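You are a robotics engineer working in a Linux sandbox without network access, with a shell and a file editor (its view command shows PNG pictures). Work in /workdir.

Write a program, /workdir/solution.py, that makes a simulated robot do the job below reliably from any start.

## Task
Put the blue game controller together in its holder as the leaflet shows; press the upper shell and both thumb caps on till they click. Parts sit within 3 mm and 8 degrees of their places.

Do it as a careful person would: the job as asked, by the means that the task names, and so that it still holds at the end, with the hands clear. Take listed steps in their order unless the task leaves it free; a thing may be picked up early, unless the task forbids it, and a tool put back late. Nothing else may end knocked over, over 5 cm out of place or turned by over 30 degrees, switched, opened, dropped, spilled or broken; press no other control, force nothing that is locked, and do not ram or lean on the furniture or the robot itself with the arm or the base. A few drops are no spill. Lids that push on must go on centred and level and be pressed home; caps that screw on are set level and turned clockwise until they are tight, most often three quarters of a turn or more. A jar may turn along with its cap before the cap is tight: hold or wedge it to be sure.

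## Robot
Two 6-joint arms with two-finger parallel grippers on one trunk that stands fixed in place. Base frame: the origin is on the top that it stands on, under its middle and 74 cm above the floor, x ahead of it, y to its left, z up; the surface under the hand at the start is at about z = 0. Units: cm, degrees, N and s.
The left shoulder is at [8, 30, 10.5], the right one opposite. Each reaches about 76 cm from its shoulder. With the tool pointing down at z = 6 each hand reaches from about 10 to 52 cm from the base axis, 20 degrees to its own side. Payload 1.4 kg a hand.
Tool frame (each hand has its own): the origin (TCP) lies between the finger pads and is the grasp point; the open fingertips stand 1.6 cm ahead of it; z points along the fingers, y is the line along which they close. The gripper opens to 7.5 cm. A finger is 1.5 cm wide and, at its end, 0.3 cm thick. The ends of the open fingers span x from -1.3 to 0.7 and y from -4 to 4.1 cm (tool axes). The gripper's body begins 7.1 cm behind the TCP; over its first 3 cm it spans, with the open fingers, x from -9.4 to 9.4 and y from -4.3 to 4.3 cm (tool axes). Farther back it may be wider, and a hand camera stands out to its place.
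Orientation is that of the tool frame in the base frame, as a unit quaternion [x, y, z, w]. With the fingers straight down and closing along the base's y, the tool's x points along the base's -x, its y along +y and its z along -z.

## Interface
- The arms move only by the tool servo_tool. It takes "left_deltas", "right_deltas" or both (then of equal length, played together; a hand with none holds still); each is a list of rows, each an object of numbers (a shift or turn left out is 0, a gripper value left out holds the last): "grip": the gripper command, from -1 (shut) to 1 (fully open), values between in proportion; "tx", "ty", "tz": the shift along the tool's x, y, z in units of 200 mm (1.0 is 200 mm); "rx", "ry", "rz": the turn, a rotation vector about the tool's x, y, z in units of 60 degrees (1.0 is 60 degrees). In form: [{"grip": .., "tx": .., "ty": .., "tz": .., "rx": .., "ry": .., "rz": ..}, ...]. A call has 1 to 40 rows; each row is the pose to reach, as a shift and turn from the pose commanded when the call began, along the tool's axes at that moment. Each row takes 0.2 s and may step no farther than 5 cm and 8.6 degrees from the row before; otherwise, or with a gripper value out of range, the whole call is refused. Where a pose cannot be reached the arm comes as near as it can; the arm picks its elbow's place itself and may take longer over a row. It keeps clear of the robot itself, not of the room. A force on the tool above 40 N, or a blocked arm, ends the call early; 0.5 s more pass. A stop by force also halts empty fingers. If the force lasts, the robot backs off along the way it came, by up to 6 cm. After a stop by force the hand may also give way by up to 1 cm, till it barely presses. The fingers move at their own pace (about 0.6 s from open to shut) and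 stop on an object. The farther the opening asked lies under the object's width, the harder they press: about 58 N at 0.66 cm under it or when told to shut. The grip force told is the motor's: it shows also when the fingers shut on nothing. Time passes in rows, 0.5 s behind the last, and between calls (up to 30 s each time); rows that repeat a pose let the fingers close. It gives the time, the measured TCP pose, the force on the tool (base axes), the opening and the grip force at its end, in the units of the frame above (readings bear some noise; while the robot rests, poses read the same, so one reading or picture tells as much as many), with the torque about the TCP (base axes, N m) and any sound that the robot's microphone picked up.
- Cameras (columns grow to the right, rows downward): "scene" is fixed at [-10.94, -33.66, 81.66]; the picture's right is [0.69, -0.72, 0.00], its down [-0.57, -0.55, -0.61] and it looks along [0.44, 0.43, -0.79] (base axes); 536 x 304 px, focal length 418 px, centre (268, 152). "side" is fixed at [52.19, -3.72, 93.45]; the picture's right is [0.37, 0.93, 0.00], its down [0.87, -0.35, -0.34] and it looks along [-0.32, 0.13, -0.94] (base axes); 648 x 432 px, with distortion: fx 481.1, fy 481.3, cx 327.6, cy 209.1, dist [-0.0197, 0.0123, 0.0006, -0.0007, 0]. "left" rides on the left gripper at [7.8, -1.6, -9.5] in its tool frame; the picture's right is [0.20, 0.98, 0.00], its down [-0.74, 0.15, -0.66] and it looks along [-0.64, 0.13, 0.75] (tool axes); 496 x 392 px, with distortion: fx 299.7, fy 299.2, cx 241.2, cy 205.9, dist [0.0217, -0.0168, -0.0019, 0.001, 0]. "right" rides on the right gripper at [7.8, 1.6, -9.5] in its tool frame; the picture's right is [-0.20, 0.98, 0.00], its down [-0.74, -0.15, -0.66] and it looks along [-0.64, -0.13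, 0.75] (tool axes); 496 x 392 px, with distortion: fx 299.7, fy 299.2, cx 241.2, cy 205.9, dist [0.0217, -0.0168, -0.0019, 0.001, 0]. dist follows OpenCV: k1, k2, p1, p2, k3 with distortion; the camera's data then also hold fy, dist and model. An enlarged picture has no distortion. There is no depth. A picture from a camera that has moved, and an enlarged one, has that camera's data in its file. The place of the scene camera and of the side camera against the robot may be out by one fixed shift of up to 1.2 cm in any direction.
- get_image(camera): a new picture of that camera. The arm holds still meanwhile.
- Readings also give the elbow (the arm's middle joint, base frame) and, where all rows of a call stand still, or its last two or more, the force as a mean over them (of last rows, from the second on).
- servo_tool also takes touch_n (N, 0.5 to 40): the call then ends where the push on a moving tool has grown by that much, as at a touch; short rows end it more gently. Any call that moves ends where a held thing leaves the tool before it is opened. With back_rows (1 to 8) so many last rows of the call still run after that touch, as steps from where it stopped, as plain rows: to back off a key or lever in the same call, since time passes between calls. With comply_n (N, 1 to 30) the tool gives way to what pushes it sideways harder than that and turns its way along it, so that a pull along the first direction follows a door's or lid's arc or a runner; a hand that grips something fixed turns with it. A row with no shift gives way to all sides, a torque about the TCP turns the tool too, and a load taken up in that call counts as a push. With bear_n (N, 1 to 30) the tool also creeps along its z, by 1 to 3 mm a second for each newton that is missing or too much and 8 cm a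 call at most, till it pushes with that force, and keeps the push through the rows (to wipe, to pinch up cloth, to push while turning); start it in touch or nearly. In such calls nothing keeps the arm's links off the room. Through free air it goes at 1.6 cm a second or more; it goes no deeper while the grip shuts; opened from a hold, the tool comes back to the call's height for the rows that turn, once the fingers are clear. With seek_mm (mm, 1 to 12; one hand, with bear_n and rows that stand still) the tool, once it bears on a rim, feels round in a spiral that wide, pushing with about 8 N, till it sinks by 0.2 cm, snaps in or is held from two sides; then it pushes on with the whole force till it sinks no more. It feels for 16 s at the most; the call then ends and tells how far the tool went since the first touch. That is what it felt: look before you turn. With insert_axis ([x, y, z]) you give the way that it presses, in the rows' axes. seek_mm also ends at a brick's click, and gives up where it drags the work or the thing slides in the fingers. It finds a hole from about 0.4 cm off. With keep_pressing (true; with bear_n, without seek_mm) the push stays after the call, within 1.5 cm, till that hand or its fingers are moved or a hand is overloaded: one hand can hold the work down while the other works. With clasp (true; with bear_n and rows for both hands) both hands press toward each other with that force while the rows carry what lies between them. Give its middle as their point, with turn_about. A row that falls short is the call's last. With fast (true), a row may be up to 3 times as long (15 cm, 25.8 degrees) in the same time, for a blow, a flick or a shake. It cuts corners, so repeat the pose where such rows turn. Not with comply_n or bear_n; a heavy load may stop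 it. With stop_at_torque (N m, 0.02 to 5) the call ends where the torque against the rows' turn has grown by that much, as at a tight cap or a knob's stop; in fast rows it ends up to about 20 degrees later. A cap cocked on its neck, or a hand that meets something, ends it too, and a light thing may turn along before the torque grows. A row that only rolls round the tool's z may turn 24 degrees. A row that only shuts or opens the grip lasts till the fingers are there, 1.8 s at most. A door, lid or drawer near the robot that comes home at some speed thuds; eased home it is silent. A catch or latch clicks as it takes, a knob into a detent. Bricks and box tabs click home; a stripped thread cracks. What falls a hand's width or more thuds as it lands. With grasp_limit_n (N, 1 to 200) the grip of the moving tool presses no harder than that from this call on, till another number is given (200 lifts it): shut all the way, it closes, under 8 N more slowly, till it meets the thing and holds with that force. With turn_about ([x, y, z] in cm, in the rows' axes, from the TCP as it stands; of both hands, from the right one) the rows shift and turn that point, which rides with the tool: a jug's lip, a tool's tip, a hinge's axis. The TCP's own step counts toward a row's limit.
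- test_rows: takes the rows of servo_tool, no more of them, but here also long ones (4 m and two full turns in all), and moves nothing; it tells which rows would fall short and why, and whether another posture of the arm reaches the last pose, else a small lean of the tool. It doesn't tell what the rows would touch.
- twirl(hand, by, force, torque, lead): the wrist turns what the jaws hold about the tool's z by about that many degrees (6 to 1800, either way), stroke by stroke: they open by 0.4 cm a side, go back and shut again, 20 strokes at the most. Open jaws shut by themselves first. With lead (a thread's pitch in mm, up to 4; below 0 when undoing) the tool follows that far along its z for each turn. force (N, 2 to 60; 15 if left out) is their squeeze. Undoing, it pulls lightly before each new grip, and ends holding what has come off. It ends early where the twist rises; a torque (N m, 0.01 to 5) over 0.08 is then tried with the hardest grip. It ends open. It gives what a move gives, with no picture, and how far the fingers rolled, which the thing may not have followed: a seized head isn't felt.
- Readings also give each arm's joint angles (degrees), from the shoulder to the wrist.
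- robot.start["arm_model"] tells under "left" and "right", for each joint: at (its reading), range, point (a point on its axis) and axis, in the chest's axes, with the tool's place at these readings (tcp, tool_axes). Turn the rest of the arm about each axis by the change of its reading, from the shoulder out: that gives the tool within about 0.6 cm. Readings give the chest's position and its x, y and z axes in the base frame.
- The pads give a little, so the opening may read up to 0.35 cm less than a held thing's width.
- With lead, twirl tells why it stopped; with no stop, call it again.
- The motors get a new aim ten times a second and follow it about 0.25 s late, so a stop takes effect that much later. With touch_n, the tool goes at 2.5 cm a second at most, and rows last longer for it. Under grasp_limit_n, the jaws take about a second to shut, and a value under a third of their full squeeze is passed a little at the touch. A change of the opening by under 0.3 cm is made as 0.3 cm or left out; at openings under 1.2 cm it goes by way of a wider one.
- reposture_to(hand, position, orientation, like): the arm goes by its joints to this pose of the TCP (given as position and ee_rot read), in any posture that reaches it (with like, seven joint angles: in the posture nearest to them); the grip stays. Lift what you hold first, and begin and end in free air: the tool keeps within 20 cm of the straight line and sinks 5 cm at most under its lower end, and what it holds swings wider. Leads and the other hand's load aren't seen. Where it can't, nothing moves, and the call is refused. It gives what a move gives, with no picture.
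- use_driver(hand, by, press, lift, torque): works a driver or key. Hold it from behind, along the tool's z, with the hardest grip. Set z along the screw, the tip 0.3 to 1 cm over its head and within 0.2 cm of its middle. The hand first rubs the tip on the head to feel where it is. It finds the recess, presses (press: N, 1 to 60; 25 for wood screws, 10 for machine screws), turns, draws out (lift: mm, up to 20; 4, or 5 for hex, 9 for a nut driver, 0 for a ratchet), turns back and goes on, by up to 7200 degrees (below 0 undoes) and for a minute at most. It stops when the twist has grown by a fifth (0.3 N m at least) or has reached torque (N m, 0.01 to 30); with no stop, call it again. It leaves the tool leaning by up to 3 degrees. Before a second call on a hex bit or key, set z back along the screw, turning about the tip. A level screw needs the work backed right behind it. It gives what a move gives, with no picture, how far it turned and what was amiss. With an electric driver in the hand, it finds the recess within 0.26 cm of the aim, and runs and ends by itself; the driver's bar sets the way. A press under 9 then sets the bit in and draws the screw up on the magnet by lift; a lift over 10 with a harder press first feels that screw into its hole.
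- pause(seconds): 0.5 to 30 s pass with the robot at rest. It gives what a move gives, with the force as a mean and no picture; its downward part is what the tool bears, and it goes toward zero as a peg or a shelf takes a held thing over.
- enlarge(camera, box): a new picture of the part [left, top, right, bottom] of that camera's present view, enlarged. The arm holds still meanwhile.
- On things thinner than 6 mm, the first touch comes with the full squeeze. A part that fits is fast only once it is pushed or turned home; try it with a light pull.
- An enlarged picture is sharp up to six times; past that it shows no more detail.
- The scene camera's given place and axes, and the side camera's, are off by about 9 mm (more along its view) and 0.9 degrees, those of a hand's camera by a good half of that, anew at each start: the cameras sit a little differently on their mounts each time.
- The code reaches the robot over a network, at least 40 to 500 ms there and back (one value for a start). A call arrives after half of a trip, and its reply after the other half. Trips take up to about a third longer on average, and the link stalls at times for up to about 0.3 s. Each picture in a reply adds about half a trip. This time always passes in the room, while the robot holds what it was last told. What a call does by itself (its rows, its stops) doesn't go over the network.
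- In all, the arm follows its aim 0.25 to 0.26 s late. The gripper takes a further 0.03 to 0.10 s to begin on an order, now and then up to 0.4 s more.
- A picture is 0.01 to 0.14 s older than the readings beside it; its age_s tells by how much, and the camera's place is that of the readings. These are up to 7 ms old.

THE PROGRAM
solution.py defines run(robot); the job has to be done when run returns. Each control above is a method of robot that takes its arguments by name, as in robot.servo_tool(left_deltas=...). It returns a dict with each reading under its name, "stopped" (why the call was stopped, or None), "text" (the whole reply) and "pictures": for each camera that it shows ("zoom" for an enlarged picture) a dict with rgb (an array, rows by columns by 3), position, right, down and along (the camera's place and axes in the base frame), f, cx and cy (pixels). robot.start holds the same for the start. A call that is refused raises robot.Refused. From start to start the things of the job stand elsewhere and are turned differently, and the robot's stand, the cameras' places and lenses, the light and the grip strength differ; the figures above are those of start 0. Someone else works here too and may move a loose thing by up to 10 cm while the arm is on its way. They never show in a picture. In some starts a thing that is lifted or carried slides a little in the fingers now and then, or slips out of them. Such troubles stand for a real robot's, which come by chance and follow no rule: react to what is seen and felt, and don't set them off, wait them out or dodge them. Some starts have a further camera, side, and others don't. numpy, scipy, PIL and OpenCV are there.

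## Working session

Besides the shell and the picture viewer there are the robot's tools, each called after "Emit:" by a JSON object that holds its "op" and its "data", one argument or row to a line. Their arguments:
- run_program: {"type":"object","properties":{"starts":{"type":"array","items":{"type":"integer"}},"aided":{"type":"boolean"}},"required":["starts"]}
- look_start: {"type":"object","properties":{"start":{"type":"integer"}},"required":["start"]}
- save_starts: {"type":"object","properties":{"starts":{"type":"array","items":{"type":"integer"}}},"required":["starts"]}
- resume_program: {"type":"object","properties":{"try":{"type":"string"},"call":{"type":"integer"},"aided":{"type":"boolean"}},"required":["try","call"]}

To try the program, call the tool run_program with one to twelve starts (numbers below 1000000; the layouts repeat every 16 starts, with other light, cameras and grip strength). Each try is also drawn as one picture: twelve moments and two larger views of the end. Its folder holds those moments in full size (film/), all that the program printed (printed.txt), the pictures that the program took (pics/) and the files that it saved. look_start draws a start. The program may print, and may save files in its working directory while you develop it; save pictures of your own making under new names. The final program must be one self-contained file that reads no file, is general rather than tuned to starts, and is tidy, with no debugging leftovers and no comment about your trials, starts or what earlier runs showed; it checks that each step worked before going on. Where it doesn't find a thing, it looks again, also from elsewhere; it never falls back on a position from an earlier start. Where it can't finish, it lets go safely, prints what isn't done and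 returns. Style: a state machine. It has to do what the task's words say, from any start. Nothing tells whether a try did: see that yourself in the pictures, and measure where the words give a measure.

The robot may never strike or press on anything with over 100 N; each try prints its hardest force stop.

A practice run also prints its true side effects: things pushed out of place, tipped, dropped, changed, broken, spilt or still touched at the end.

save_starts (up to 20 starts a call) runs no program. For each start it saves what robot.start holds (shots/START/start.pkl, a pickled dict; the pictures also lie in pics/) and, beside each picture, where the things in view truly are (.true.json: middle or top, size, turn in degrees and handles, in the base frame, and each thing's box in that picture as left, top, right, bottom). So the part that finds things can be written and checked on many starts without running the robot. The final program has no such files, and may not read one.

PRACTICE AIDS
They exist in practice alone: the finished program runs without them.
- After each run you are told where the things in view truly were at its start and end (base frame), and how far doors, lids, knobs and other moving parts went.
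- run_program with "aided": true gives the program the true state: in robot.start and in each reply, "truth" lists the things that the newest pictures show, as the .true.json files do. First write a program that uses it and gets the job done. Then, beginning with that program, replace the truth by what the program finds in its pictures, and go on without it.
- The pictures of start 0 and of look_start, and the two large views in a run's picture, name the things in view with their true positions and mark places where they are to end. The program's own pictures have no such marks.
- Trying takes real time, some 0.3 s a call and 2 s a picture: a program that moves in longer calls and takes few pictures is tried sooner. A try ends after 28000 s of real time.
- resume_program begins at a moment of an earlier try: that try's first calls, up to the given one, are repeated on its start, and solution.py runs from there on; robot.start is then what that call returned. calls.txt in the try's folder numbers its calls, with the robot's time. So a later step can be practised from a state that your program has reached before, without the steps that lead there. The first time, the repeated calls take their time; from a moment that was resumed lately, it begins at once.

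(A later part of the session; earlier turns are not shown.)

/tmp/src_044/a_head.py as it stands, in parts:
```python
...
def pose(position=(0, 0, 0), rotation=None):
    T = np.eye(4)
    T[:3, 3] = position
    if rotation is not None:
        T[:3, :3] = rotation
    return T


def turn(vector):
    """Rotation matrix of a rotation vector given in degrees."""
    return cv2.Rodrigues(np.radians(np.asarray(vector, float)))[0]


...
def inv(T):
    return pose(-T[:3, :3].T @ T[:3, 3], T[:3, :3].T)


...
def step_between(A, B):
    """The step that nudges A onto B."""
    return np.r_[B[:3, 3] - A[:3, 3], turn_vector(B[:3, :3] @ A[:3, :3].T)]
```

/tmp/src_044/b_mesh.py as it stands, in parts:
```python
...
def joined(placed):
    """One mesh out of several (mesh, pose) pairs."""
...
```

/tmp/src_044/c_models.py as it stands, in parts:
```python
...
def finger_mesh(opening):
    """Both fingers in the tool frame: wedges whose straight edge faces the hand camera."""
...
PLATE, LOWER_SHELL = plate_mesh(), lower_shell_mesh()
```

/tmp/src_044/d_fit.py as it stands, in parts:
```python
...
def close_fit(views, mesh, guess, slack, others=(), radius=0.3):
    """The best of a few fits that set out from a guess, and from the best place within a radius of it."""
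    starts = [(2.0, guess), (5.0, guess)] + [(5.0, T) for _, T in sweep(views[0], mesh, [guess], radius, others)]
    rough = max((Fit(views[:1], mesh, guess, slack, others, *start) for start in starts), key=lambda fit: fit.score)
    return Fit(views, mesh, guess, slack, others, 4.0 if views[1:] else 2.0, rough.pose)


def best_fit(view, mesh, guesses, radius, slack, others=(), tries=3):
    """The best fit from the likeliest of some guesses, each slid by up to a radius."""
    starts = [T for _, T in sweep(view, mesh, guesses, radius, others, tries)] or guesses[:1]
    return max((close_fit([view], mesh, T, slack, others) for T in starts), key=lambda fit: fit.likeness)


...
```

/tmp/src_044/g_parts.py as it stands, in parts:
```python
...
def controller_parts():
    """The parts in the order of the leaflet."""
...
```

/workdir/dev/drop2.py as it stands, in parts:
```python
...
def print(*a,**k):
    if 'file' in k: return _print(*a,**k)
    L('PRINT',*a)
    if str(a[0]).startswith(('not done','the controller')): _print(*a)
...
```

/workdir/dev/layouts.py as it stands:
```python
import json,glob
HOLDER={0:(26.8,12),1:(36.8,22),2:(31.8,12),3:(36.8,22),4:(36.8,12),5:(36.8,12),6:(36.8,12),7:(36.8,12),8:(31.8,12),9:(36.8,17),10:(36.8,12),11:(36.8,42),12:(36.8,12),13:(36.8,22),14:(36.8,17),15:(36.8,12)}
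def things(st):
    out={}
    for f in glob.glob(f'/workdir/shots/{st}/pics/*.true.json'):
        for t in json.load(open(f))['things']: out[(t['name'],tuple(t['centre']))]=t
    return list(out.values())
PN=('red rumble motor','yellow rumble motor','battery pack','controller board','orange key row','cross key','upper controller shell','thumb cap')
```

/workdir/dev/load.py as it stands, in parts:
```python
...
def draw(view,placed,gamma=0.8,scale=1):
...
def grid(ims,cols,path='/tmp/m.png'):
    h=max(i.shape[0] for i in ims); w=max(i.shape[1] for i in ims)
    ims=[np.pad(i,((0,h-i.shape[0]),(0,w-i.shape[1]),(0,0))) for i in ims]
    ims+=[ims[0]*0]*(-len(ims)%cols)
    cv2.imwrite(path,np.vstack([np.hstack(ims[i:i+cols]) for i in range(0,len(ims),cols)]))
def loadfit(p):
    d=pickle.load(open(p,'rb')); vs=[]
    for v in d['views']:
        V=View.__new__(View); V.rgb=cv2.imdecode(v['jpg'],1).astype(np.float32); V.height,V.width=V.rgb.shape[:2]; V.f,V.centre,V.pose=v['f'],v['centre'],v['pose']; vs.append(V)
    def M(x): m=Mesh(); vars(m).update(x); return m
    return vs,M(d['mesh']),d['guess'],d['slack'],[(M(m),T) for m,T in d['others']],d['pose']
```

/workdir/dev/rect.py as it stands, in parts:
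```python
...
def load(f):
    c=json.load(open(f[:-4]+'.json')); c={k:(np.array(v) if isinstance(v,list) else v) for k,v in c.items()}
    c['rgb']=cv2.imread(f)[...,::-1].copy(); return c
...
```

```bash
cd /workdir && cat src/d_fit.py
```

```text
# ---------------------------------------------------------------- fitting meshes to pictures

# Log colour to (brightness, red-green, yellow-blue); brightness counts less, for shadows.
OPPONENT = np.array([[0.25, 0.25, 0.25], [0.9, -0.9, 0.0], [0.5, 0.5, -1.0]], np.float32)


def opponent(rgb):
    return np.log(np.asarray(rgb, np.float32) + 12) @ OPPONENT.T


class View:
    """A picture without distortion, and the pose of its camera."""

    def __init__(self, picture, camera_pose=None):
        self.rgb = np.asarray(picture["rgb"], np.float32)
        self.height, self.width = self.rgb.shape[:2]
        self.f = float(picture["f"])
        self.centre = np.array([picture["cx"], picture["cy"]], float) - 0.5
        if picture.get("dist") is not None:
            K = np.array([[self.f, 0, self.centre[0]], [0, self.f, self.centre[1]], [0, 0, 1]])
            lens = K.copy()
            lens[1, 1] = picture.get("fy", self.f)
            maps = cv2.initUndistortRectifyMap(lens, np.asarray(picture["dist"], float), None, K,
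                                               (self.width, self.height), cv2.CV_32FC1)
            self.rgb = cv2.remap(self.rgb, *maps, cv2.INTER_LINEAR, borderMode=cv2.BORDER_REPLICATE)
        if camera_pose is None:
            axes = np.c_[picture["right"], picture["down"], picture["along"]]
            camera_pose = pose(picture["position"], Rotation.from_matrix(axes).as_matrix())
        self.pose = camera_pose

    def project(self, points):
        """Pixels and depths of points."""
        local = apply(inv(self.pose), points)
        depth = local[..., 2]
        return self.centre + self.f * local[..., :2] / np.maximum(depth, 0.5)[..., None], depth

    def on_plane(self, pixels, height=0.0):
        rays = np.c_[(np.atleast_2d(pixels) - self.centre) / self.f, np.ones(len(np.atleast_2d(pixels)))]
        rays = rays @ self.pose[:3, :3].T
        reach = (height - self.pose[2, 3]) / np.minimum(rays[:, 2], -1e-3)
        return self.pose[:3, 3] + rays * reach[:, None]

    def holds(self, pixels, margin=0.0):
        return ((pixels > margin) & (pixels < np.array([self.width, self.height]) - 1 - margin)).all(-1)

    def box(self, point, size):
        """The part of the picture that shows `size` cm around a point, enlarged six times at most."""
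        pixel, depth = self.project(point)
        whole = np.array([self.width, self.height], float)
        half = whole / 2 * np.clip(self.f * size / max(depth, 1.0) / whole.min(), 1 / 6, 1)
        middle = np.clip(pixel, half, whole - half)
        return np.clip(np.r_[middle - half, middle + half], 0, np.tile(whole, 2)).tolist()

    def sample(self, pixels):
        pixels = np.asarray(pixels, np.float32)
        return cv2.remap(self.rgb, pixels[..., 0], pixels[..., 1], cv2.INTER_LINEAR,
                         borderMode=cv2.BORDER_REPLICATE)


class Render:
    """Tells which face of some placed meshes a view shows at a pixel."""

    def __init__(self, view, placed):
        corners = np.vstack([apply(T, mesh.points)[mesh.faces] for mesh, T in placed])
        colours = np.vstack([mesh.colours for mesh, _ in placed])
        kinds = np.concatenate([mesh.kinds for mesh, _ in placed])
        normals = np.cross(corners[:, 1] - corners[:, 0], corners[:, 2] - corners[:, 0])
        normals /= np.linalg.norm(normals, axis=1)[:, None] + 1e-12
        pixels, depth = view.project(corners)
        corner = np.concatenate([pixels, np.ones(pixels.shape[:2] + (1,))], -1)
        keep = ((depth > 0.5).all(1) & (np.linalg.det(corner) < -0.02) & (pixels.max(1) > 0).all(1)
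                & (pixels.min(1) < (view.width, view.height)).all(1))
        self.low, self.high = pixels[keep].min(1), pixels[keep].max(1)
        self.weights = np.linalg.inv(corner[keep])
        self.planes = np.vstack([np.einsum("fij,fj->fi", self.weights, 1 / depth[keep]), np.zeros(3)])
        shade = 0.62 + 0.38 * np.maximum(normals[keep, 2:], 0)
        self.colours = np.vstack([colours[keep] * shade, TABLE])
        self.kinds = kinds[keep]

    def faces_at(self, pixels):
        """Index of the nearest face at each pixel (-1 is the table), and the colour that it has there."""
        x, y = pixels[:, :1].astype(np.float32), pixels[:, 1:].astype(np.float32)
        point, face = np.nonzero((x >= self.low[:, 0]) & (x <= self.high[:, 0])
                                 & (y >= self.low[:, 1]) & (y <= self.high[:, 1]))
        where = np.c_[pixels[point], np.ones(len(point))]
        inside = (np.einsum("ni,nij->nj", where, self.weights[face]) > -1e-6).all(1)
        in_hole = np.bincount(point[inside & (self.kinds[face] == MOUTH)], minlength=len(pixels)) > 1
        inside &= ~in_hole[point] | (self.kinds[face] == SOLID)
        order = np.argsort((where[inside] * self.planes[face[inside]]).sum(1))
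        found = np.full(len(pixels), -1)
        found[point[inside][order]] = face[inside][order]
        return found, self.colours[found] * np.where(in_hole, 0.45, 1.0)[:, None]

    def nearness(self, faces, pixels):
        return (np.c_[pixels, np.ones(len(pixels))] * self.planes[faces]).sum(1)


class Edges:
    """Points on the edges that a placed mesh should show in a view, with their colour steps."""

    def __init__(self, view, mesh, T, others=(), spacing=4.0):
        self.view = view
        ends, depth = view.project(apply(T, mesh.points)[mesh.lines])
        along = ends[:, 1] - ends[:, 0]
        length = np.linalg.norm(along, axis=1) * (depth > 0.5).all(1)
        spacing = max(spacing, np.minimum(length, 500).sum() / 5000)
        total = np.cumsum(np.minimum(length, 2000))
        marks = np.arange(spacing / 2, total[-1], spacing)
        line = np.searchsorted(total, marks)
        share = 1 - (total[line] - marks) / np.minimum(length[line], 2000)
        start, end = mesh.points[mesh.lines[line].T]
        points = start + share[:, None] * (end - start)
        pixels, depth = view.project(apply(T, points))
        normals = np.c_[along[line, 1], -along[line, 0]] / length[line, None]

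        render = Render(view, [(mesh, T), *others])
        (front, ahead), (back, behind) = (render.faces_at(pixels + side * normals) for side in (1.5, -1.5))
        nearest = np.maximum(render.nearness(front, pixels), render.nearness(back, pixels))
        steps = opponent(ahead) - opponent(behind)
        size = np.linalg.norm(steps, axis=1)
        keep = view.holds(pixels, 3) & (np.abs(nearest * depth - 1) * depth < 0.02) & (size > 0.1)
        self.points, self.pixels, self.normals = points[keep], pixels[keep], normals[keep]
        self.size, self.trust = size[keep], np.ones((keep.sum(), 3), np.float32)
        self.trust[np.linalg.norm(steps[keep, 1:], axis=1) > 0.12, 0] = 0.5
        steps = steps[keep] * self.trust
        self.steps = steps / np.linalg.norm(steps, axis=1)[:, None]

    def __len__(self):
        return len(self.points)

    def strength(self, slope, step):
        """0..1: how sharp some edges are, and how well their colour steps agree with the expected
        ones.  Both are indexed by point first.  Shadows may turn a step round, so each counts a little."""
        extra = (slice(None),) + (None,) * (step.ndim - 2)
        step = step * self.trust[extra]
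        agreement = (step * self.steps[extra]).sum(-1) / np.sqrt((step ** 2).sum(-1) + 1e-9)
        slope = (slope ** 2).sum(-1)
        return slope / (slope + (0.012 + 0.03 * self.size[extra]) ** 2) * (0.3 + 0.7 * np.maximum(agreement, 0))

    def search(self, reach):
        """Find the likeliest edges across each point: their offsets in pixels and strengths."""
        offsets = np.arange(-int(reach) - 4, int(reach) + 4.5, 0.5)
        across = self.pixels[:, None] + offsets[:, None] * self.normals[:, None]
        tangent = self.normals[:, None, ::-1] * (1, -1)
        colour = sum(self.view.sample(across + k * tangent) for k in (-1.5, 0, 1.5)) / 3
        slope = 2 * ndimage.gaussian_filter1d(colour, 1.6, axis=1, order=1)
        step = ndimage.gaussian_filter1d(opponent(colour), 3.2, axis=1, order=1)
        strength = self.strength((slope / (colour + 12)) @ OPPONENT.T, step)
        steepness = np.linalg.norm(slope, axis=2)
        before, here, after = steepness[:, :-2], steepness[:, 1:-1], steepness[:, 2:]
        peaks = strength[:, 1:-1] * ((here > before) & (here >= after))
        exact = offsets[1:-1] + 0.25 * (after - before) / np.maximum(2 * here - before - after, 1e-6)
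        best = np.argsort(-peaks, axis=1)[:, :4]
        self.offsets = np.take_along_axis(exact, best, 1)
        self.strengths = np.take_along_axis(peaks, best, 1)

    def match(self, T, spread):
        """Distance of each point, placed by T, to its likeliest edge, and the belief in it."""
        pixels, _ = self.view.project(apply(T, self.points))
        gaps = self.offsets - ((pixels - self.pixels) * self.normals).sum(1)[:, None]
        belief = self.strengths * np.exp(-0.5 * (gaps / spread) ** 2)
        best = belief.argmax(1)[:, None]
        return np.take_along_axis(gaps, best, 1)[:, 0], np.take_along_axis(belief, best, 1)[:, 0]

    def jacobian(self, T):
        """Pixels that each point moves across its edge for each unit of a step of T."""
        world = apply(T, self.points)
        pixels, depth = self.view.project(world)
        local = np.c_[self.view.f * self.normals, -((pixels - self.view.centre) * self.normals).sum(1)]
        shift = (local / depth[:, None]) @ self.view.pose[:3, :3].T
        return np.c_[shift, np.radians(np.cross(world - T[:3, 3], shift))]


class Fit:
    """The pose at which a mesh best explains the edges in some views.

    `slack` holds the standard deviations of the guess along the base's axes and about its own.
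    `score` is the share of the expected edges that were found, `likeness` the same with more weight
    on the bold ones, and `doubt` holds the deviations that remain.
    """

    def __init__(self, views, mesh, guess, slack, others=(), reach=8.0, start=None):
        axes = block_diag(np.eye(3), guess[:3, :3])
        prior = axes @ np.diag(1 / np.asarray(slack, float) ** 2) @ axes.T
        self.pose = guess if start is None else start
        self.score, self.likeness, self.count, self.doubt = 0.0, 0.0, 0, np.asarray(slack, float)
        for spreads in ((reach, reach, reach / 1.5, reach / 2), (reach / 2, reach / 3, 2, 1.5), (1.5, 1, 1)):
            edges = [e for e in (Edges(v, mesh, self.pose, others) for v in views) if len(e) > 5]
            if not edges:
                return
            for e in edges:
                e.search(1.5 * spreads[0])
            for spread in spreads:
                gap, belief = np.hstack([e.match(self.pose, spread) for e in edges])
                J = np.vstack([e.jacobian(self.pose) for e in edges])
                weighted = J.T * belief / (1.3 * spread) ** 2
                information = weighted @ J + prior
                pull = weighted @ gap + prior @ step_between(self.pose, guess)
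                self.pose = nudged(self.pose, np.linalg.solve(information, pull))
        belief = np.concatenate([e.match(self.pose, 1.2)[1] for e in edges])
        self.score, self.count = float(belief.mean()), len(belief)
        self.likeness = (self.score + np.average(belief, weights=np.concatenate([e.size for e in edges]) ** 2)) / 2
        self.doubt = np.sqrt(np.diag(np.linalg.inv(information)))


def sweep(view, mesh, guesses, radius, others=(), keep=1):
    """Slide the edges of each guessed pose over the picture, by up to `radius` cm.

    Gives the best (score, pose) pairs; the poses keep their heights.
    """
    depth = view.project(guesses[0][:3, 3])[1]
    cell = max(1.0, view.f / depth * np.ptp(mesh.points[:, :2], axis=0).max() / 70, view.f / depth * radius / 28)
    colours = opponent(cv2.GaussianBlur(view.rgb, (0, 0), 0.7 * cell))
    rows, columns = int(view.height / cell) + 1, int(view.width / cell) + 1
    shrink = np.float32([[cell, 0, 0], [0, cell, 0]])
    colours = cv2.warpAffine(colours, shrink, (columns, rows), flags=cv2.INTER_LINEAR | cv2.WARP_INVERSE_MAP)
    span = int(radius * view.f / depth / cell) + 1
    slopes = [np.pad(g, ((span + 1,) * 2, (span + 1,) * 2, (0, 0))) for g in np.gradient(colours, axis=(1, 0))]
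    windows = [np.lib.stride_tricks.sliding_window_view(g, (2 * span + 1,) * 2, (0, 1)) for g in slopes]
    results = []
    for guess in guesses:
        edges = Edges(view, mesh, guess, others, spacing=max(2.5, 2 * cell))
        if len(edges) < 8:
            continue
        x, y = np.round(edges.pixels / cell).astype(int).T + 1
        normals = edges.normals.astype(np.float32)[:, :, None, None, None]
        gradient = np.moveaxis(windows[0][y, x] * normals[:, 0] + windows[1][y, x] * normals[:, 1], 1, -1)
        scores = edges.strength(0.6 * gradient, gradient).mean(0)
        row, column = np.unravel_index(scores.argmax(), scores.shape)
        middle = apply(guess, edges.points.mean(0))
        shifted = view.project(middle)[0] + cell * np.array([column - span, row - span])
        shift = view.on_plane(shifted, middle[2])[0] - middle
        results.append((float(scores.max()), pose(shift) @ guess))
    return sorted(results, key=lambda r: -r[0])[:keep]


def close_fit(views, mesh, guess, slack, others=(), radius=0.3):
    """The best of a few fits that set out from a guess, and from the best place within a radius of it."""
    starts = [(2.0, guess), (5.0, guess)] + [(5.0, T) for _, T in sweep(views[0], mesh, [guess], radius, others)]
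    rough = max((Fit(views[:1], mesh, guess, slack, others, *start) for start in starts), key=lambda fit: fit.score)
    return Fit(views, mesh, guess, slack, others, 4.0 if views[1:] else 2.0, rough.pose)


def best_fit(view, mesh, guesses, radius, slack, others=(), tries=3):
    """The best fit from the likeliest of some guesses, each slid by up to a radius."""
    starts = [T for _, T in sweep(view, mesh, guesses, radius, others, tries)] or guesses[:1]
    return max((close_fit([view], mesh, T, slack, others) for T in starts), key=lambda fit: fit.likeness)


def backdrop(view, mesh, T):
    """A placed mesh that looks the same in a view, but lies so far off that it hides nothing."""
    eye = view.pose[:3, 3]
    return mesh, pose(-eye, 2 * np.eye(3)) @ T


def reckoned(seen, eye, expected, slack, doubt):
    """The shift along the line of sight that best squares a point that was seen with its expected place.

    Only its size tells how far off a thing is, which leaves some `doubt`.  `slack` is that of the expected place.
    """
    sight = (seen - eye) / norm(seen - eye)
    weights = sight / np.square(slack)
    return pose(sight * (weights @ (expected - seen)) / (weights @ sight + 1 / doubt ** 2))
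```

```bash
cd /workdir && cat > dev/t21.py <<'E'
# shell against plate in saved fits
exec(open('/workdir/dev/load.py').read())
P={p.name:p for p in controller_parts()}
def rel(path,holder,show=None):
    vs,mesh,guess,slack,others,T=loadfit(path); v=vs[0]
    body=joined([(LOWER_SHELL,np.eye(4)),(P['upper shell'].mesh,P['upper shell'].seat)]+[(P[n].mesh,P[n].seat) for n in ('key row','cross key')])
    front=[o for o in others if len(o[0].points)==len(finger_mesh(1).points)]
    b=best_fit(v,body,[T@pose(rotation=turn((x,0,0))) for x in (-8,-4,0,4,8)],1.5,(1,1,1,8,8,6),front)
    p=close_fit([v],PLATE,T,(1,1,1,4,4,4),front+[(body,b.pose)],1.5)
    print(os.path.basename(path),'body %.2f plate %.2f n %d'%(b.score,p.score,p.count),step_between(np.eye(4),inv(p.pose)@b.pose),'body vs guess',step_between(np.eye(4),inv(guess)@b.pose))
    return draw(v,[(PLATE,p.pose),(body,b.pose)]+front,scale=1.5)
if __name__=='__main__':
    ims=[rel(glob.glob(f'/workdir/runs/{sys.argv[1]}/f/{n}_*.pkl')[0],None) for n in sys.argv[2:]]
    grid(ims,2,'/tmp/a.png')
E
python3 dev/t21.py 044_start55 289 293 296 297 299 301
```

```text
289_measure_assembly_0.65.pkl body 0.79 plate 0.36 n 63 [-1.83 -0.12  0.04 -1.63  0.43  1.89] body vs guess [-0.25  0.06  0.12 -0.14  0.44  0.58]
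293_measure_assembly_0.69.pkl body 0.70 plate 0.18 n 98 [ 0.14 -0.07  0.47 -0.09  1.18  0.11] body vs guess [ 0.02  0.01  0.03 -1.63 -0.3  -0.22]
296_measure_assembly_0.62.pkl body 0.76 plate 0.21 n 70 [-1.67 -0.04 -0.16 -1.56  0.54 -0.24] body vs guess [-0.06  0.13  0.28  1.51  0.43 -1.05]
297_sight_seat_assembly_0.74.pkl body 0.75 plate 0.23 n 91 [-0.52 -0.09  0.28 -1.56 -0.71  1.6 ] body vs guess [ 0.07 -0.08 -0.23 -0.14  0.31  0.29]
299_sight_seat_assembly_0.33.pkl body 0.77 plate 0.32 n 43 [-1.67 -0.85  0.44 -7.49 -5.37 -1.94] body vs guess [ 0.06 -0.7   0.26 -8.51 -2.34 -6.01]
301_sight_seat_assembly_0.32.pkl body 0.78 plate 0.35 n 74 [-1.54 -0.67 -0.07 -4.66  3.15 -2.06] body vs guess [-0.02 -1.03  0.29 -9.85 -2.43 -4.14]
```

View /tmp/a.png

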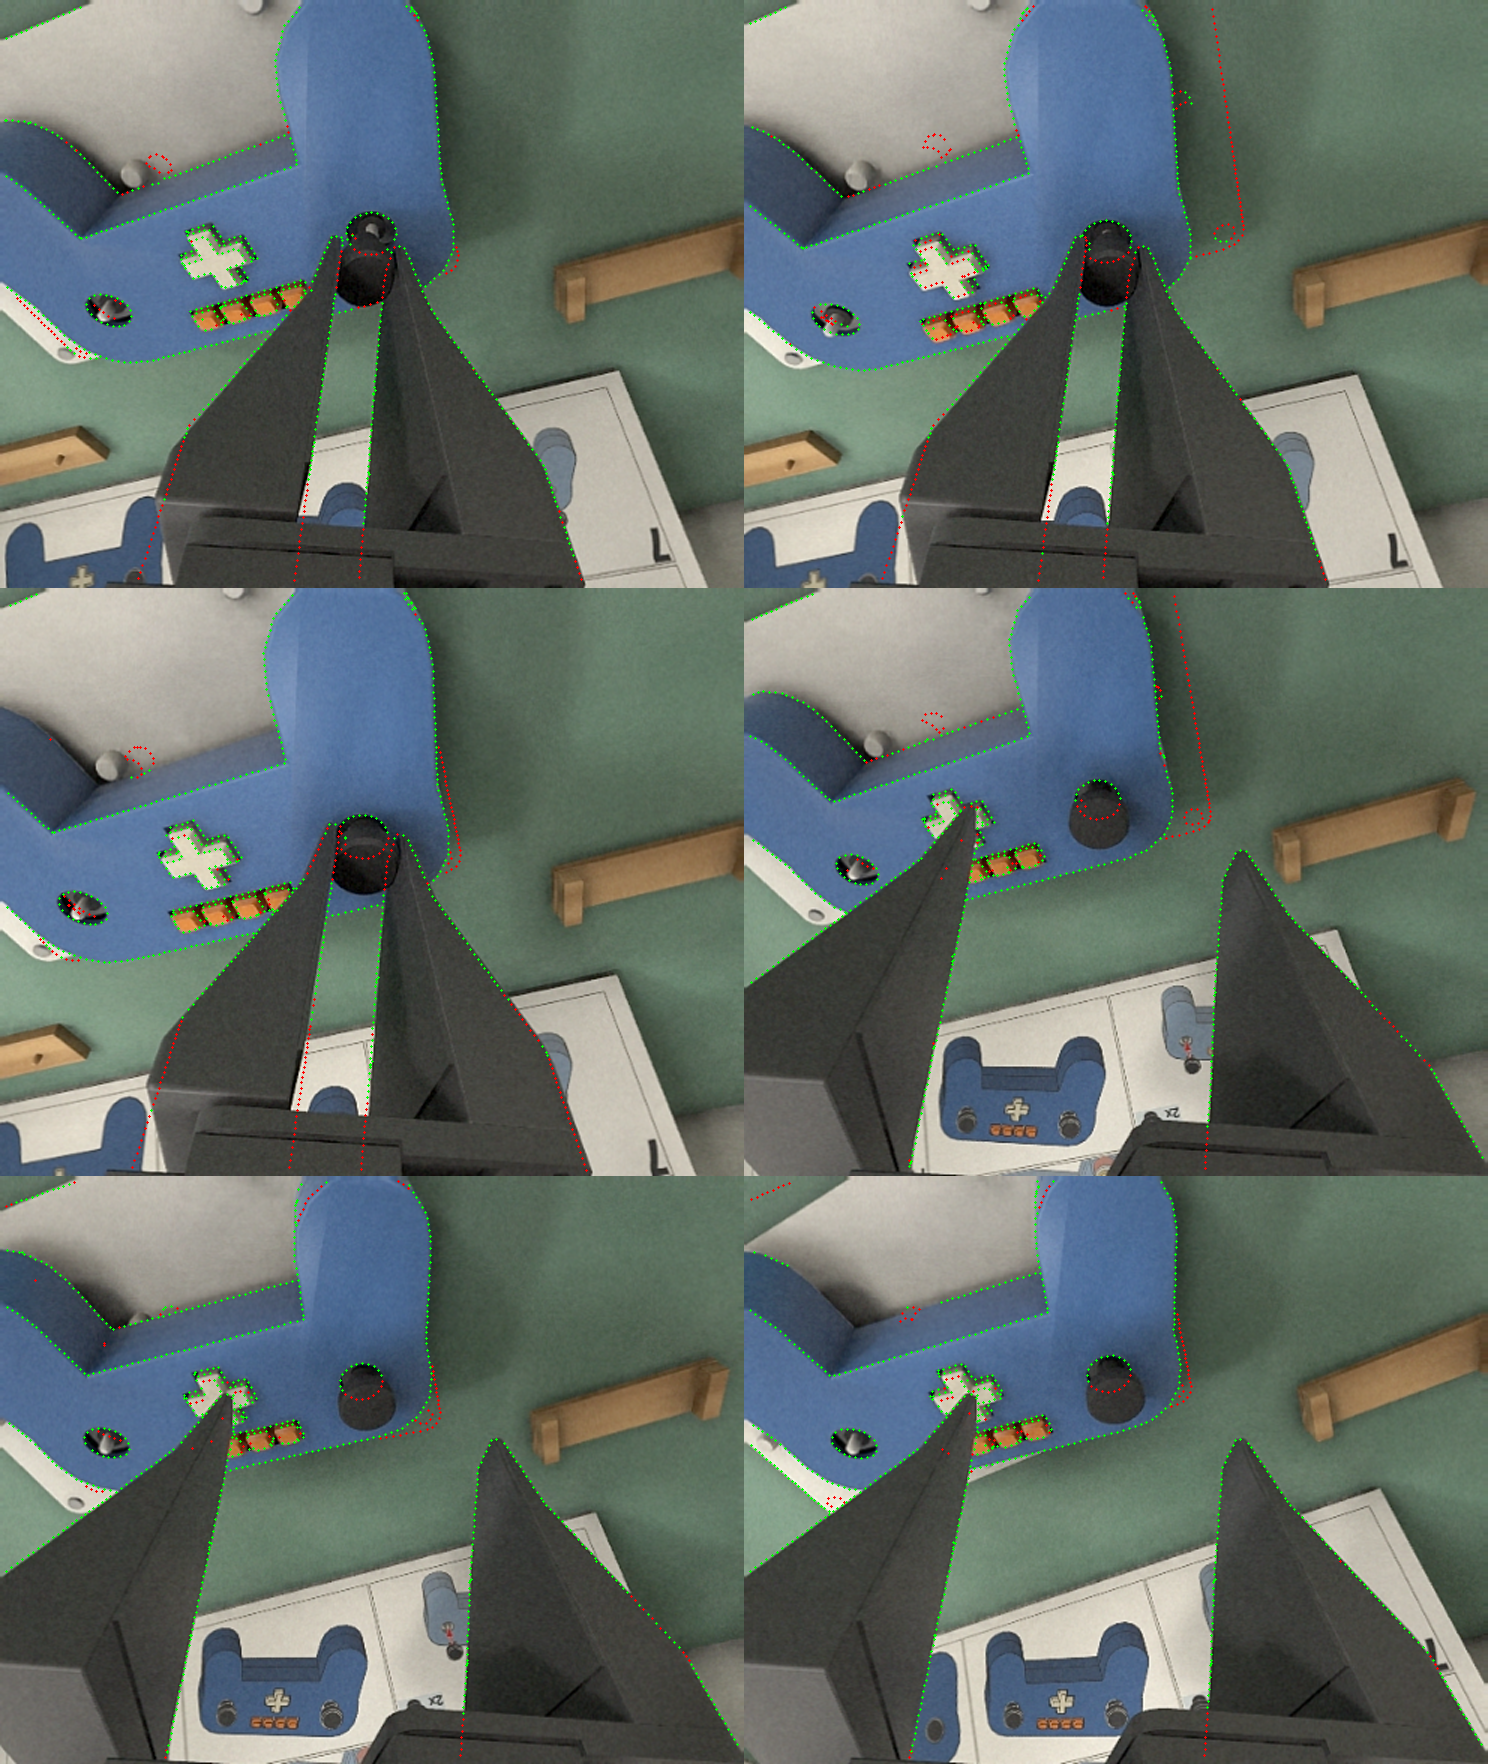

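```bash
cd /workdir && cat > lgc <<'E'
#!/bin/bash
# lgc RUN from to [width]
awk -F'[][ ]' -v a=$2 -v b=$3 '{c=$2+0} c>=a && c<=b' /workdir/runs/$1*/log.txt | sed 's/ err .*//; s/  */ /g' | cut -c1-${4:-200}
E
chmod +x lgc; ./lgc 044_start55 595 662
```

```text
[595 1277s] SAYS ['heard: snap']
[597 1283s] bore 23.6
[597 1283s] == inspect upper shell (t 756)
[600 1292s] #249 sight_seat assembly score 0.73 n 648 at [36.39 11.9 0.04] yaw -90.4 tilt 0.2 moved [-0.07 0.01 0.04 -0.16 0.11 -0.11] 
[600 1294s] #250 sits upper shell score 0.83 n 315 at [36.46 11.88 1.83] yaw -90.2 tilt 0.4 moved [-0. -0.01 0.02 0.23 -0.28 0.14] 
[600 1294s] reckoned off [-0.01 -0.01 0.02] shift [ 0. 0. -0.]
[600 1294s] == next_part upper shell (t 0)
[600 1294s] == plan left thumb cap (t 0)
[600 1296s] move left left thumb cap cost 1.1 (60, 2.0, [0.0, 0.0]) open 3.6 tool yaw 15 tilt 0 from [23.22 -9.33 0. ] tilt 0 spot None 
[600 1296s] == approach left thumb cap (t 0)
[603 1300s] #251 locate left thumb cap score 0.69 n 170 at [23. -9.3 0.03] yaw -0.0 tilt 0.0 moved [ 0.01 0.03 0.03 -0.01 -0. -0. ] left
[604 1302s] move left left thumb cap cost -1.5 (60, 2.0, [0.0, 0.0]) open 3.6 tool yaw 15 tilt 0 from [23.11 -9.32 -0. ] tilt 0 spot None AT
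[605 1303s] == come_down left thumb cap (t 0)
[607 1304s] #253 come_down left thumb cap score 0.72 n 345 at [23.05 -9.41 0.12] yaw -45.0 tilt 0.1 moved [-0.06 -0.1 0.12 -0.09 0.06 -0. ] 
[609 1306s] #254 come_down left thumb cap score 0.66 n 341 at [23.08 -9.38 0.03] yaw -45.0 tilt 0.1 moved [ 0.02 0.02 0.03 -0.11 0.05 0. ] 
[611 1308s] #255 come_down left thumb cap score 0.70 n 321 at [23.06 -9.38 -0. ] yaw -45.0 tilt 0.2 moved [-0.02 -0.01 -0. -0.14 0.08 -0. ] 
[613 1309s] == grasp left thumb cap (t 774)
[615 1312s] #256 fit_held assembly score 0.69 n 239 at [22.99 -9.44 0.21] yaw -44.9 tilt 0.5 moved [-0.09 -0.02 0.21 -0.55 0.17 0. ] 
[616 1314s] == carry left thumb cap (t 779)
[617 1317s] DROP left thumb cap at [38.41 16.82 7.07] holder frame [-4.94 1.92 7.07]
[619 1321s] PRINT left thumb cap: the held thing left the tool
[619 1321s] == recover left thumb cap (t 786)
[626 1326s] PRINT left thumb cap: slipped out of the fingers
[626 1326s] == plan left thumb cap (t 790)
[626 1326s] == search left thumb cap (t 790)
[628 1334s] #257 sight_holder assembly score 0.75 n 445 at [36.49 12.03 -0.29] yaw -90.2 tilt 0.9 moved [ 0.19 -0.2 -0.29 0.91 0.02 0.1 ] 
[629 1348s] #259 locate left thumb cap score 0.19 n 186 at [45.54 27.3 0. ] yaw 0.0 tilt 0.0 moved [-0.04 0.1 0. -0. -0. 0. ] left
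[632 1359s] #261 sight_holder assembly score 0.72 n 591 at [36.45 11.83 0.02] yaw -90.5 tilt 0.2 moved [-0.01 -0.06 0.02 -0.17 -0.02 -0.16] 
[633 1371s] #262 locate left thumb cap score 0.22 n 133 at [37.06 18.45 3.94] yaw 179.7 tilt 62.7 moved [ 0.11 0.2 -0.24 5.25 0.15 -0.36] left
[634 1385s] #263 locate left thumb cap score 0.69 n 128 at [38.23 15.96 4.04] yaw -98.6 tilt 69.9 moved [ 0.07 0.05 -0.15 0.43 -1.96 1.9 ] left
[634 1385s] == plan left thumb cap (t 0)
[634 1387s] move left left thumb cap cost 16.4 (0, np.float64(2.01), [0.0, 0.0]) open 3.6 tool yaw -8 tilt 0 from [38.23 15.96 4.04] tilt 70 spot (array([35.79, 27.39]), -99, 70) 
[634 1387s] == approach left thumb cap (t 0)
[637 1400s] #264 sight_holder assembly score 0.75 n 463 at [36.55 11.9 -0.01] yaw -89.9 tilt 0.1 moved [ 0.09 0.01 -0.01 0.06 0.13 0.39] 
[638 1418s] #265 locate left thumb cap score 0.74 n 101 at [38.26 15.9 3.95] yaw -94.9 tilt 69.8 moved [ 0.25 -0.15 -0.24 -2.68 -1.67 -6.63] left
[639 1428s] move left left thumb cap cost 13.9 (0, np.float64(2.01), [0.0, 0.0]) open 3.6 tool yaw -8 tilt 0 from [38.26 15.9 3.95] tilt 70 spot (array([35.79, 27.39]), -95, 70) AT
[640 1429s] == come_down left thumb cap (t 0)
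[642 1432s] #267 come_down left thumb cap score 0.69 n 230 at [38.28 16. 3.97] yaw -95.1 tilt 69.7 moved [ 0.02 0.1 0.03 -0.1 0.12 -0.32] 
[644 1435s] #268 come_down left thumb cap score 0.69 n 219 at [38.24 16. 4. ] yaw -95.1 tilt 69.6 moved [-0.04 -0. 0.03 0.03 0.09 0.05] 
[646 1438s] #269 come_down left thumb cap score 0.73 n 235 at [38.24 15.95 4.02] yaw -95.2 tilt 69.6 moved [ 0. -0.05 0.03 -0.05 0.09 -0.17] 
[647 1438s] == grasp left thumb cap (t 836)
[649 1443s] #270 fit_held assembly score 0.59 n 216 at [38.17 16.1 4.15] yaw -97.1 tilt 69.6 moved [-0.09 -0.02 0.13 -0.58 0.07 -1.56] 
[650 1446s] == set_aside left thumb cap (t 840)
[654 1451s] #272 fit_held assembly score 0.64 n 211 at [35.65 27.25 6.93] yaw -95.6 tilt 70.0 moved [-0.07 -0.03 0.1 -0.32 0.21 -0.96] 
[661 1458s] == plan left thumb cap (t 853)
[661 1458s] == review left thumb cap (t 853)
[661 1458s] == next_part left thumb cap (t 853)
[661 1458s] == plan left thumb cap (t 853)
[661 1461s] move left left thumb cap cost 2.1 (0, np.float64(2.01), [0.0, 0.0]) open 3.6 tool yaw -8 tilt 43 from [35.8 27.37 0.58] tilt 70 spot (array([35., 35.]), -177, 0) 
[661 1461s] == approach left thumb cap (t 853)
```

```bash
cd /workdir && ./lg 044_start17 '#\|miss\|reckoned\|== \(plan\|approach\|come_down\|grasp\)' 180 | tail -32; echo; ./lg 044_start54 '#\|miss\|reckoned\|== \(plan\|approach\|come_down\|grasp\|next\|search\|recover\)\|found' 170 | tail -75
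```

```text
[402 1141s] PRINT key row: slipped out of the fingers
[402 1141s] == search key row (t 501)
[405 1160s] move right key row cost 6.0 (0, np.float64(5.02), [0.0, 0.0]) open 6.6 tool yaw 90 tilt 36 from [33.85 1.46 0.58] tilt 95 spot (array([20.36, -7.71]), -121, 29) 
[411 1191s] move right key row cost 4.5 (0, np.float64(5.01), [0.0, 0.0]) open 6.6 tool yaw 91 tilt 36 from [33.88 1.51 0.51] tilt 93 spot (array([20.33, -7.69]), -119, 27) AT
[416 1196s] PRINT key row: the key row has gone from under the hand
[416 1196s] == recover key row (t 0)
[424 1201s] == search key row (t 528)
[427 1218s] move right key row cost 2.2 (0, np.float64(5.01), [0.0, 0.0]) open 6.6 tool yaw 86 tilt 43 from [30.4 5.7 0.55] tilt 93 spot (array([20.25, -7.65]), -119, 20) 
[431 1237s] move right key row cost -1.8 (0, np.float64(5.0), [0.0, 0.0]) open 6.6 tool yaw 87 tilt 43 from [30.27 5.81 0.52] tilt 94 spot (array([20.26, -7.65]), -120, 21) AT
[444 1248s] == set_aside key row (t 552)
[455 1260s] move left key row cost 0.4 (90, 4.39, [0.0, 0.0]) open 6.0 tool yaw -30 tilt 0 from [19.88 -7.57 0. ] tilt 0 spot None 
[461 1269s] move left key row cost -2.0 (90, 4.39, [0.0, 0.0]) open 6.0 tool yaw -30 tilt 0 from [20.35 -7.46 -0. ] tilt 0 spot None AT
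[473 1279s] == carry key row (t 586)
[477 1286s] == insert key row (t 0)
[491 1311s] == release key row (t 0)
[495 1315s] == inspect key row (t 607)
[498 1321s] == next_part key row (t 0)
[498 1322s] move left cross key cost 0.9 (90, 2.2, [0.0, 0.0]) open 3.8 tool yaw -120 tilt 0 from [39.31 4.46 0. ] tilt 0 spot None 
[502 1329s] move left cross key cost -1.6 (90, 2.2, [0.0, 0.0]) open 3.8 tool yaw -120 tilt 0 from [39.6 5.1 -0. ] tilt 0 spot None AT
[516 1340s] == carry cross key (t 628)
[517 1342s] DROP cross key at [40. 9.25 6.88] holder frame [13.05 3.56 6.88]
[519 1343s] PRINT cross key: the held thing left the tool
[519 1343s] == recover cross key (t 633)
[526 1348s] PRINT cross key: slipped out of the fingers
[526 1348s] == search cross key (t 635)
[532 1368s] == review cross key (t 0)
[537 1376s] PRINT red motor: knocked out of its place
[552 1399s] == next_part cross key (t 0)
[552 1399s] == search red motor (t 0)
[650 1944s] == review red motor (t 0)
[657 1954s] PRINT yellow motor: knocked out of its place
[662 1963s] PRINT board: knocked out of its place

[0 1s] == find_holder red motor (t 0)
[8 35s] == take_bearings red motor (t 0)
[13 49s] leaflet [ 2.86 16.97 0. 0. 0. 1.92]
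[13 49s] == survey red motor (t 0)
[52 235s] move right red motor cost 0.7 (90, 1.98, [0.0, 0.0]) open 3.6 tool yaw 45 tilt 15 from [42.49 -2.19 0. ] tilt 0 spot (array([20. , -2.5]), 0, 0) 
[58 248s] move right red motor cost -1.7 (90, 1.98, [0.0, 0.0]) open 3.6 tool yaw 60 tilt 15 from [42.46 -2.47 0. ] tilt 0 spot (array([20. , -2.5]), 0, 0) AT
[72 265s] == set_aside red motor (t 105)
[73 266s] DROP red motor at [38.93 -2.7 6.4 ] holder frame [15.25 2.13 6.4 ]
[75 269s] PRINT red motor: the held thing left the tool
[82 275s] PRINT red motor: slipped out of the fingers
[85 283s] move left red motor cost 4.4 (60, 1.98, [0.0, 0.0]) open 3.6 tool yaw 60 tilt 0 from [38.72 -2.8 0. ] tilt 0 spot None 
[91 293s] move left red motor cost 0.2 (60, 1.98, [0.0, 0.0]) open 3.6 tool yaw 60 tilt 0 from [38.75 -2.19 -0. ] tilt 0 spot None AT
[103 307s] == carry red motor (t 139)
[107 316s] == insert red motor (t 0)
[126 355s] == release red motor (t 0)
[130 359s] == inspect red motor (t 170)
[133 368s] move left yellow motor cost 0.1 (60, 1.98, [0.0, 0.0]) open 3.6 tool yaw -15 tilt 0 from [17.99 19.67 0. ] tilt 0 spot None 
[137 375s] move left yellow motor cost -2.4 (60, 1.98, [0.0, 0.0]) open 3.6 tool yaw -15 tilt 0 from [17.92 19.76 -0. ] tilt 0 spot None AT
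[151 388s] == carry yellow motor (t 192)
[155 400s] == insert yellow motor (t 0)
[166 425s] == release yellow motor (t 0)
[170 430s] == inspect yellow motor (t 213)
[173 436s] move left battery cost 0.1 (90, 4.8, [0.0, 0.0]) open 6.4 tool yaw -24 tilt 0 from [36.45 26.13 0. ] tilt 0 spot None 
[177 445s] move left battery cost -2.3 (90, 4.8, [0.0, 0.0]) open 6.4 tool yaw -24 tilt 0 from [36.64 25.93 -0. ] tilt 0 spot None AT
[189 456s] == carry battery (t 234)
[190 458s] DROP battery at [38.41 15.43 6.14] holder frame [-2.89 1.85 6.14]
[192 460s] PRINT battery: the held thing left the tool
[199 465s] PRINT battery: slipped out of the fingers
[206 515s] move left battery cost 4.4 (0, 3.02, [0.0, 0.0]) open 4.6 tool yaw -84 tilt 4 from [38.24 14.42 1.63] tilt 19 spot (array([35. , 27.5]), 0, 0) 
[211 548s] move left battery cost 2.0 (0, 3.02, [0.0, 0.0]) open 4.6 tool yaw -84 tilt 3 from [38.22 14.34 1.59] tilt 18 spot (array([35. , 27.5]), 0, 0) AT
[222 560s] == set_aside battery (t 282)
[232 570s] == review battery (t 295)
[242 584s] move left battery cost 0.4 (0, 3.02, [0.0, 0.0]) open 4.6 tool yaw 0 tilt 0 from [35.06 27.38 0. ] tilt 0 spot None 
[246 593s] move left battery cost -2.1 (0, 3.02, [0.0, 0.0]) open 4.6 tool yaw 0 tilt 0 from [35.11 27.33 -0. ] tilt 0 spot None AT
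[260 609s] == carry battery (t 326)
[264 620s] == insert battery (t 0)
[278 648s] == release battery (t 0)
[282 653s] == inspect battery (t 351)
[285 665s] move left board cost 0.1 (270, 2.4, [0.0, -0.8]) open 4.0 tool yaw -16 tilt 0 from [21.15 9.43 0. ] tilt 0 spot (array([35. , 32.5]), 0, 0) 
[288 678s] PRINT board: the board isn't where it was seen
[301 726s] move right board cost 0.7 (270, 2.4, [0.0, -0.8]) open 4.0 tool yaw -16 tilt 0 from [19.27 -0.37 0. ] tilt 0 spot (array([17.5, -2.5]), 180, 0) 
[307 740s] move right board cost -1.8 (270, 2.4, [0.0, -0.8]) open 4.0 tool yaw -15 tilt 0 from [19.15 -0.44 -0. ] tilt 0 spot (array([17.5, -2.5]), 150, 0) AT
[318 751s] == set_aside board (t 401)
[330 772s] move left board cost 1.6 (90, 2.4, [0.0, -0.8]) open 4.0 tool yaw -0 tilt 0 from [ 17.49 -12.22 0. ] tilt 0 spot None 
[336 786s] move left board cost 0.8 (90, 2.4, [0.0, -0.8]) open 4.0 tool yaw -2 tilt 0 from [ 17.39 -12.59 -0. ] tilt 0 spot None AT
[350 800s] == carry board (t 448)
[354 810s] == insert board (t 0)
[368 843s] == release board (t 0)
[372 849s] == inspect board (t 475)
[375 855s] move right key row cost 0.0 (0, 0.84, [0.0, 0.0]) open 2.4 tool yaw 35 tilt 0 from [ 29.51 -12.48 0. ] tilt 0 spot (array([20., 0.]), 30, 0) 
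[381 865s] move right key row cost -2.5 (0, 0.84, [0.0, 0.0]) open 2.4 tool yaw 37 tilt 0 from [ 29.56 -12.63 -0. ] tilt 0 spot (array([20., 0.]), 30, 0) AT
[395 878s] == set_aside key row (t 501)
[396 880s] DROP key row at [28.26 -9.85 7.19] holder frame [22.26 -8.63 7.19]
[398 881s] PRINT key row: the held thing left the tool
[405 886s] PRINT key row: slipped out of the fingers
[408 895s] move left key row cost 2.1 (0, np.float64(5.02), [0.0, 0.0]) open 6.6 tool yaw -50 tilt 43 from [27.35 -9.45 0.58] tilt 94 spot (array([22.77, 5.16]), -61, 21)
[414 913s] move left key row cost -0.4 (0, np.float64(5.03), [0.0, 0.0]) open 6.6 tool yaw -53 tilt 43 from [27.68 -9.29 0.56] tilt 93 spot (array([22.75, 5.14]), -62, 20
[425 925s] == set_aside key row (t 540)
[435 947s] move left key row cost 0.4 (0, 0.84, [0.0, 0.0]) open 2.4 tool yaw -62 tilt 0 from [23.5 4.91 0. ] tilt 0 spot None 
[439 969s] move left key row cost 7.0 (0, np.float64(5.04), [0.0, 0.0]) open 6.6 tool yaw 31 tilt 30 from [24.86 6.39 0.58] tilt 90 spot (array([20. , 0.25]), 3, 17) 
[443 986s] move left key row cost 4.8 (0, np.float64(5.0), [0.0, 0.0]) open 6.6 tool yaw 31 tilt 30 from [25.03 5.99 0.67] tilt 100 spot (array([20. , 0.38]), 0, 27) AT
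[454 1006s] PRINT key row: the fingers stand 1.0 cm apart, not 5.0
[461 1011s] PRINT key row: slipped out of the fingers
[464 1024s] == review key row (t 0)
[479 1052s] PRINT board: knocked out of its place
[535 1300s] == review board (t 0)
[550 1322s] PRINT battery: knocked out of its place
[550 1323s] move right upper shell cost 0.4 (180, 5.59, [0.0, 1.8]) open 7.2 tool yaw 87 tilt 0 from [ 40.7 -13.04 0. ] tilt 0 spot (array([14.91, -5. ]), -90, 0) 
[556 1334s] move right upper shell cost -2.0 (180, 5.59, [0.0, 1.8]) open 7.2 tool yaw 89 tilt 0 from [ 40.75 -13.28 0. ] tilt 0 spot (array([14.91, -5. ]), -90, 0) AT
[570 1346s] == set_aside battery (t 805)
[595 1445s] PRINT battery: no way to fetch the battery
[655 1687s] move right battery cost 6.6 (0, np.float64(4.8), [0.0, 0.0]) open 6.4 tool yaw -87 tilt 30 from [ 27.87 -41.48 1.08] tilt 177 spot (array([25. , -7.97]), 0, 1
[658 1699s] PRINT battery: the battery isn't where it was seen
[774 2291s] END
```

```bash
cd /workdir && ./lgc 044_start17 532 552 170; ./lgc 044_start17 650 662 170;  ./lgc 044_start54 454 482 170
```

```text
[532 1368s] #244 locate cross key score 0.69 n 390 at [39.67 9.08 0.18] yaw 82.3 tilt 0.2 moved [-0.06 0.04 0.18 -0.06 0.14 -0.18] left
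[532 1368s] == plan cross key (t 0)
[532 1368s] == review cross key (t 0)
[537 1375s] #246 sight_seat assembly score 0.25 n 774 at [37.11 21.46 -0.01] yaw -90.1 tilt 1.1 moved [ 0.46 -0.9 -0.01 1.06 -0.37 0.83] 
[537 1376s] #247 sits red motor score 0.11 n 262 at [34.25 28. 0.79] yaw -90.9 tilt 1.9 moved [-0.14 -0.32 -0.11 -0.39 -1.83 0. ] 
[537 1376s] reckoned off [-0.04 -0.29 -0.38] shift [ 0.14 0.02 -0.26]
[537 1376s] PRINT red motor: knocked out of its place
[542 1383s] #248 sight_seat assembly score 0.55 n 1313 at [36.48 21.76 0.52] yaw -90.9 tilt 2.1 moved [-0.17 -0.6 0.52 -0.21 2.13 0.01] 
[542 1385s] #249 sits yellow motor score 0.76 n 241 at [34.14 16.48 1.02] yaw -90.9 tilt 1.0 moved [-0.06 0. 0.12 -0.49 -0.86 -0. ] 
[542 1385s] reckoned off [-0.02 -0.01 0.02] shift [ 0.05 -0.02 -0.1 ]
[547 1391s] #250 sight_seat assembly score 0.66 n 1592 at [36.58 21.94 0.12] yaw -90.8 tilt 0.3 moved [-0.08 -0.42 0.12 0.14 0.27 0.14] 
[547 1393s] #251 sits board score 0.67 n 617 at [38.44 22.34 2.12] yaw -90.9 tilt 0.1 moved [-0.04 0.01 0.02 0.11 0.08 0.01] 
[547 1393s] reckoned off [-0.04 0.01 0.01] shift [ 0. 0. -0.01]
[552 1398s] #252 sight_seat assembly score 0.72 n 1359 at [36.65 22.44 0.01] yaw -91.0 tilt 0.1 moved [-0.01 0.08 0.01 0.09 0.01 -0.04] 
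[552 1399s] #253 sits key row score 0.78 n 280 at [39.97 22.28 2.37] yaw -91.0 tilt 0.8 moved [ 0.04 -0.03 0.01 0.26 -0.74 -0.11] 
[552 1399s] reckoned off [ 0.02 -0.03 0.03] shift [-0.01 -0. 0.01]
[552 1399s] == next_part cross key (t 0)
[552 1399s] == plan red motor (t 0)
[552 1399s] == search red motor (t 0)
[650 1944s] #342 locate red motor score 0.24 n 96 at [47.73 9.11 2.31] yaw 118.7 tilt 170.0 moved [-0.02 0.08 0.01 -5.07 -8.57 0.01] side
[650 1944s] == plan red motor (t 0)
[650 1944s] == review red motor (t 0)
[657 1953s] #343 sight_seat assembly score 0.16 n 991 at [37.71 22.64 0.08] yaw -92.8 tilt 2.1 moved [ 1.06 0.28 0.08 -1.82 -1.05 -1.82] 
[657 1954s] #344 sits yellow motor score 0.08 n 251 at [34.06 16.68 0.75] yaw -90.9 tilt 2.2 moved [-0.14 0.2 -0.15 -2.07 -0.83 -0. ] 
[657 1954s] reckoned off [-0.02 0.19 -0.44] shift [ 0.14 -0.05 -0.28]
[657 1954s] PRINT yellow motor: knocked out of its place
[662 1961s] #345 sight_seat assembly score 0.24 n 1238 at [37.33 23.58 -0.14] yaw -91.2 tilt 2.9 moved [ 0.68 1.22 -0.14 -1.37 -2.6 -0.31] 
[662 1963s] #346 sits board score 0.27 n 536 at [38.79 22.03 2.43] yaw -91.8 tilt 3.7 moved [ 0.31 -0.3 0.33 -3.61 -0.68 -0.91] 
[662 1963s] reckoned off [ 0.27 -0.24 0.37] shift [-0.03 -0. 0.04]
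[662 1963s] PRINT board: knocked out of its place
[454 1006s] PRINT key row: the fingers stand 1.0 cm apart, not 5.0
[454 1006s] == recover key row (t 590)
[461 1011s] PRINT key row: slipped out of the fingers
[461 1011s] == plan key row (t 594)
[461 1011s] == search key row (t 594)
[464 1024s] #200 locate key row score 0.81 n 313 at [25.5 5.21 0.85] yaw 114.8 tilt 100.6 moved [-0.06 0.08 0.4 -6.36 8.56 -3.5 ] left
[464 1024s] == plan key row (t 0)
[464 1024s] == review key row (t 0)
[469 1031s] #202 sight_seat assembly score 0.51 n 891 at [36.51 12.54 -0.54] yaw -89.8 tilt 0.6 moved [-0.09 0.02 -0.54 0.26 0.52 -0.54] 
[469 1032s] #203 sits red motor score 0.83 n 225 at [34.14 18.44 1.02] yaw -89.3 tilt 1.3 moved [-0.02 0.04 0.12 -0.16 -1.29 -0. ] 
[469 1032s] reckoned off [-0. 0.03 0.05] shift [ 0.04 -0.01 -0.08]
[474 1040s] #204 sight_seat assembly score 0.62 n 1155 at [36.33 12.65 0.1 ] yaw -89.5 tilt 0.6 moved [-0.26 0.13 0.1 -0.51 -0.28 -0.22] 
[474 1041s] #205 sits yellow motor score 0.83 n 244 at [34.35 6.57 0.98] yaw -89.3 tilt 0.7 moved [ 0.04 0. 0.08 -0.17 -0.72 0. ] 
[474 1041s] reckoned off [0.01 0.01 0.1 ] shift [-0.01 0. 0.02]
[479 1051s] #206 sight_seat assembly score 0.69 n 1315 at [36.74 12.41 -0.02] yaw -89.0 tilt 0.3 moved [ 0.14 -0.11 -0.02 0.19 -0.19 0.28] 
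[479 1052s] #207 sits board score 0.73 n 712 at [37.92 12.16 2.31] yaw -79.3 tilt 3.5 moved [-0.5 -0.38 0.21 3.51 -0.34 9.93] 
[479 1052s] reckoned off [-0.45 -0.43 0.12] shift [ 0.05 0.01 -0.09]
[479 1052s] PRINT board: knocked out of its place
[479 1052s] == next_part key row (t 0)
[479 1052s] == plan board (t 0)
[479 1052s] == search board (t 0)
[481 1059s] #208 sight_holder assembly score 0.58 n 1459 at [36.59 12.54 0.01] yaw -89.0 tilt 0.3 moved [-0.01 0.01 0.01 0.23 0.13 0.23] 
```

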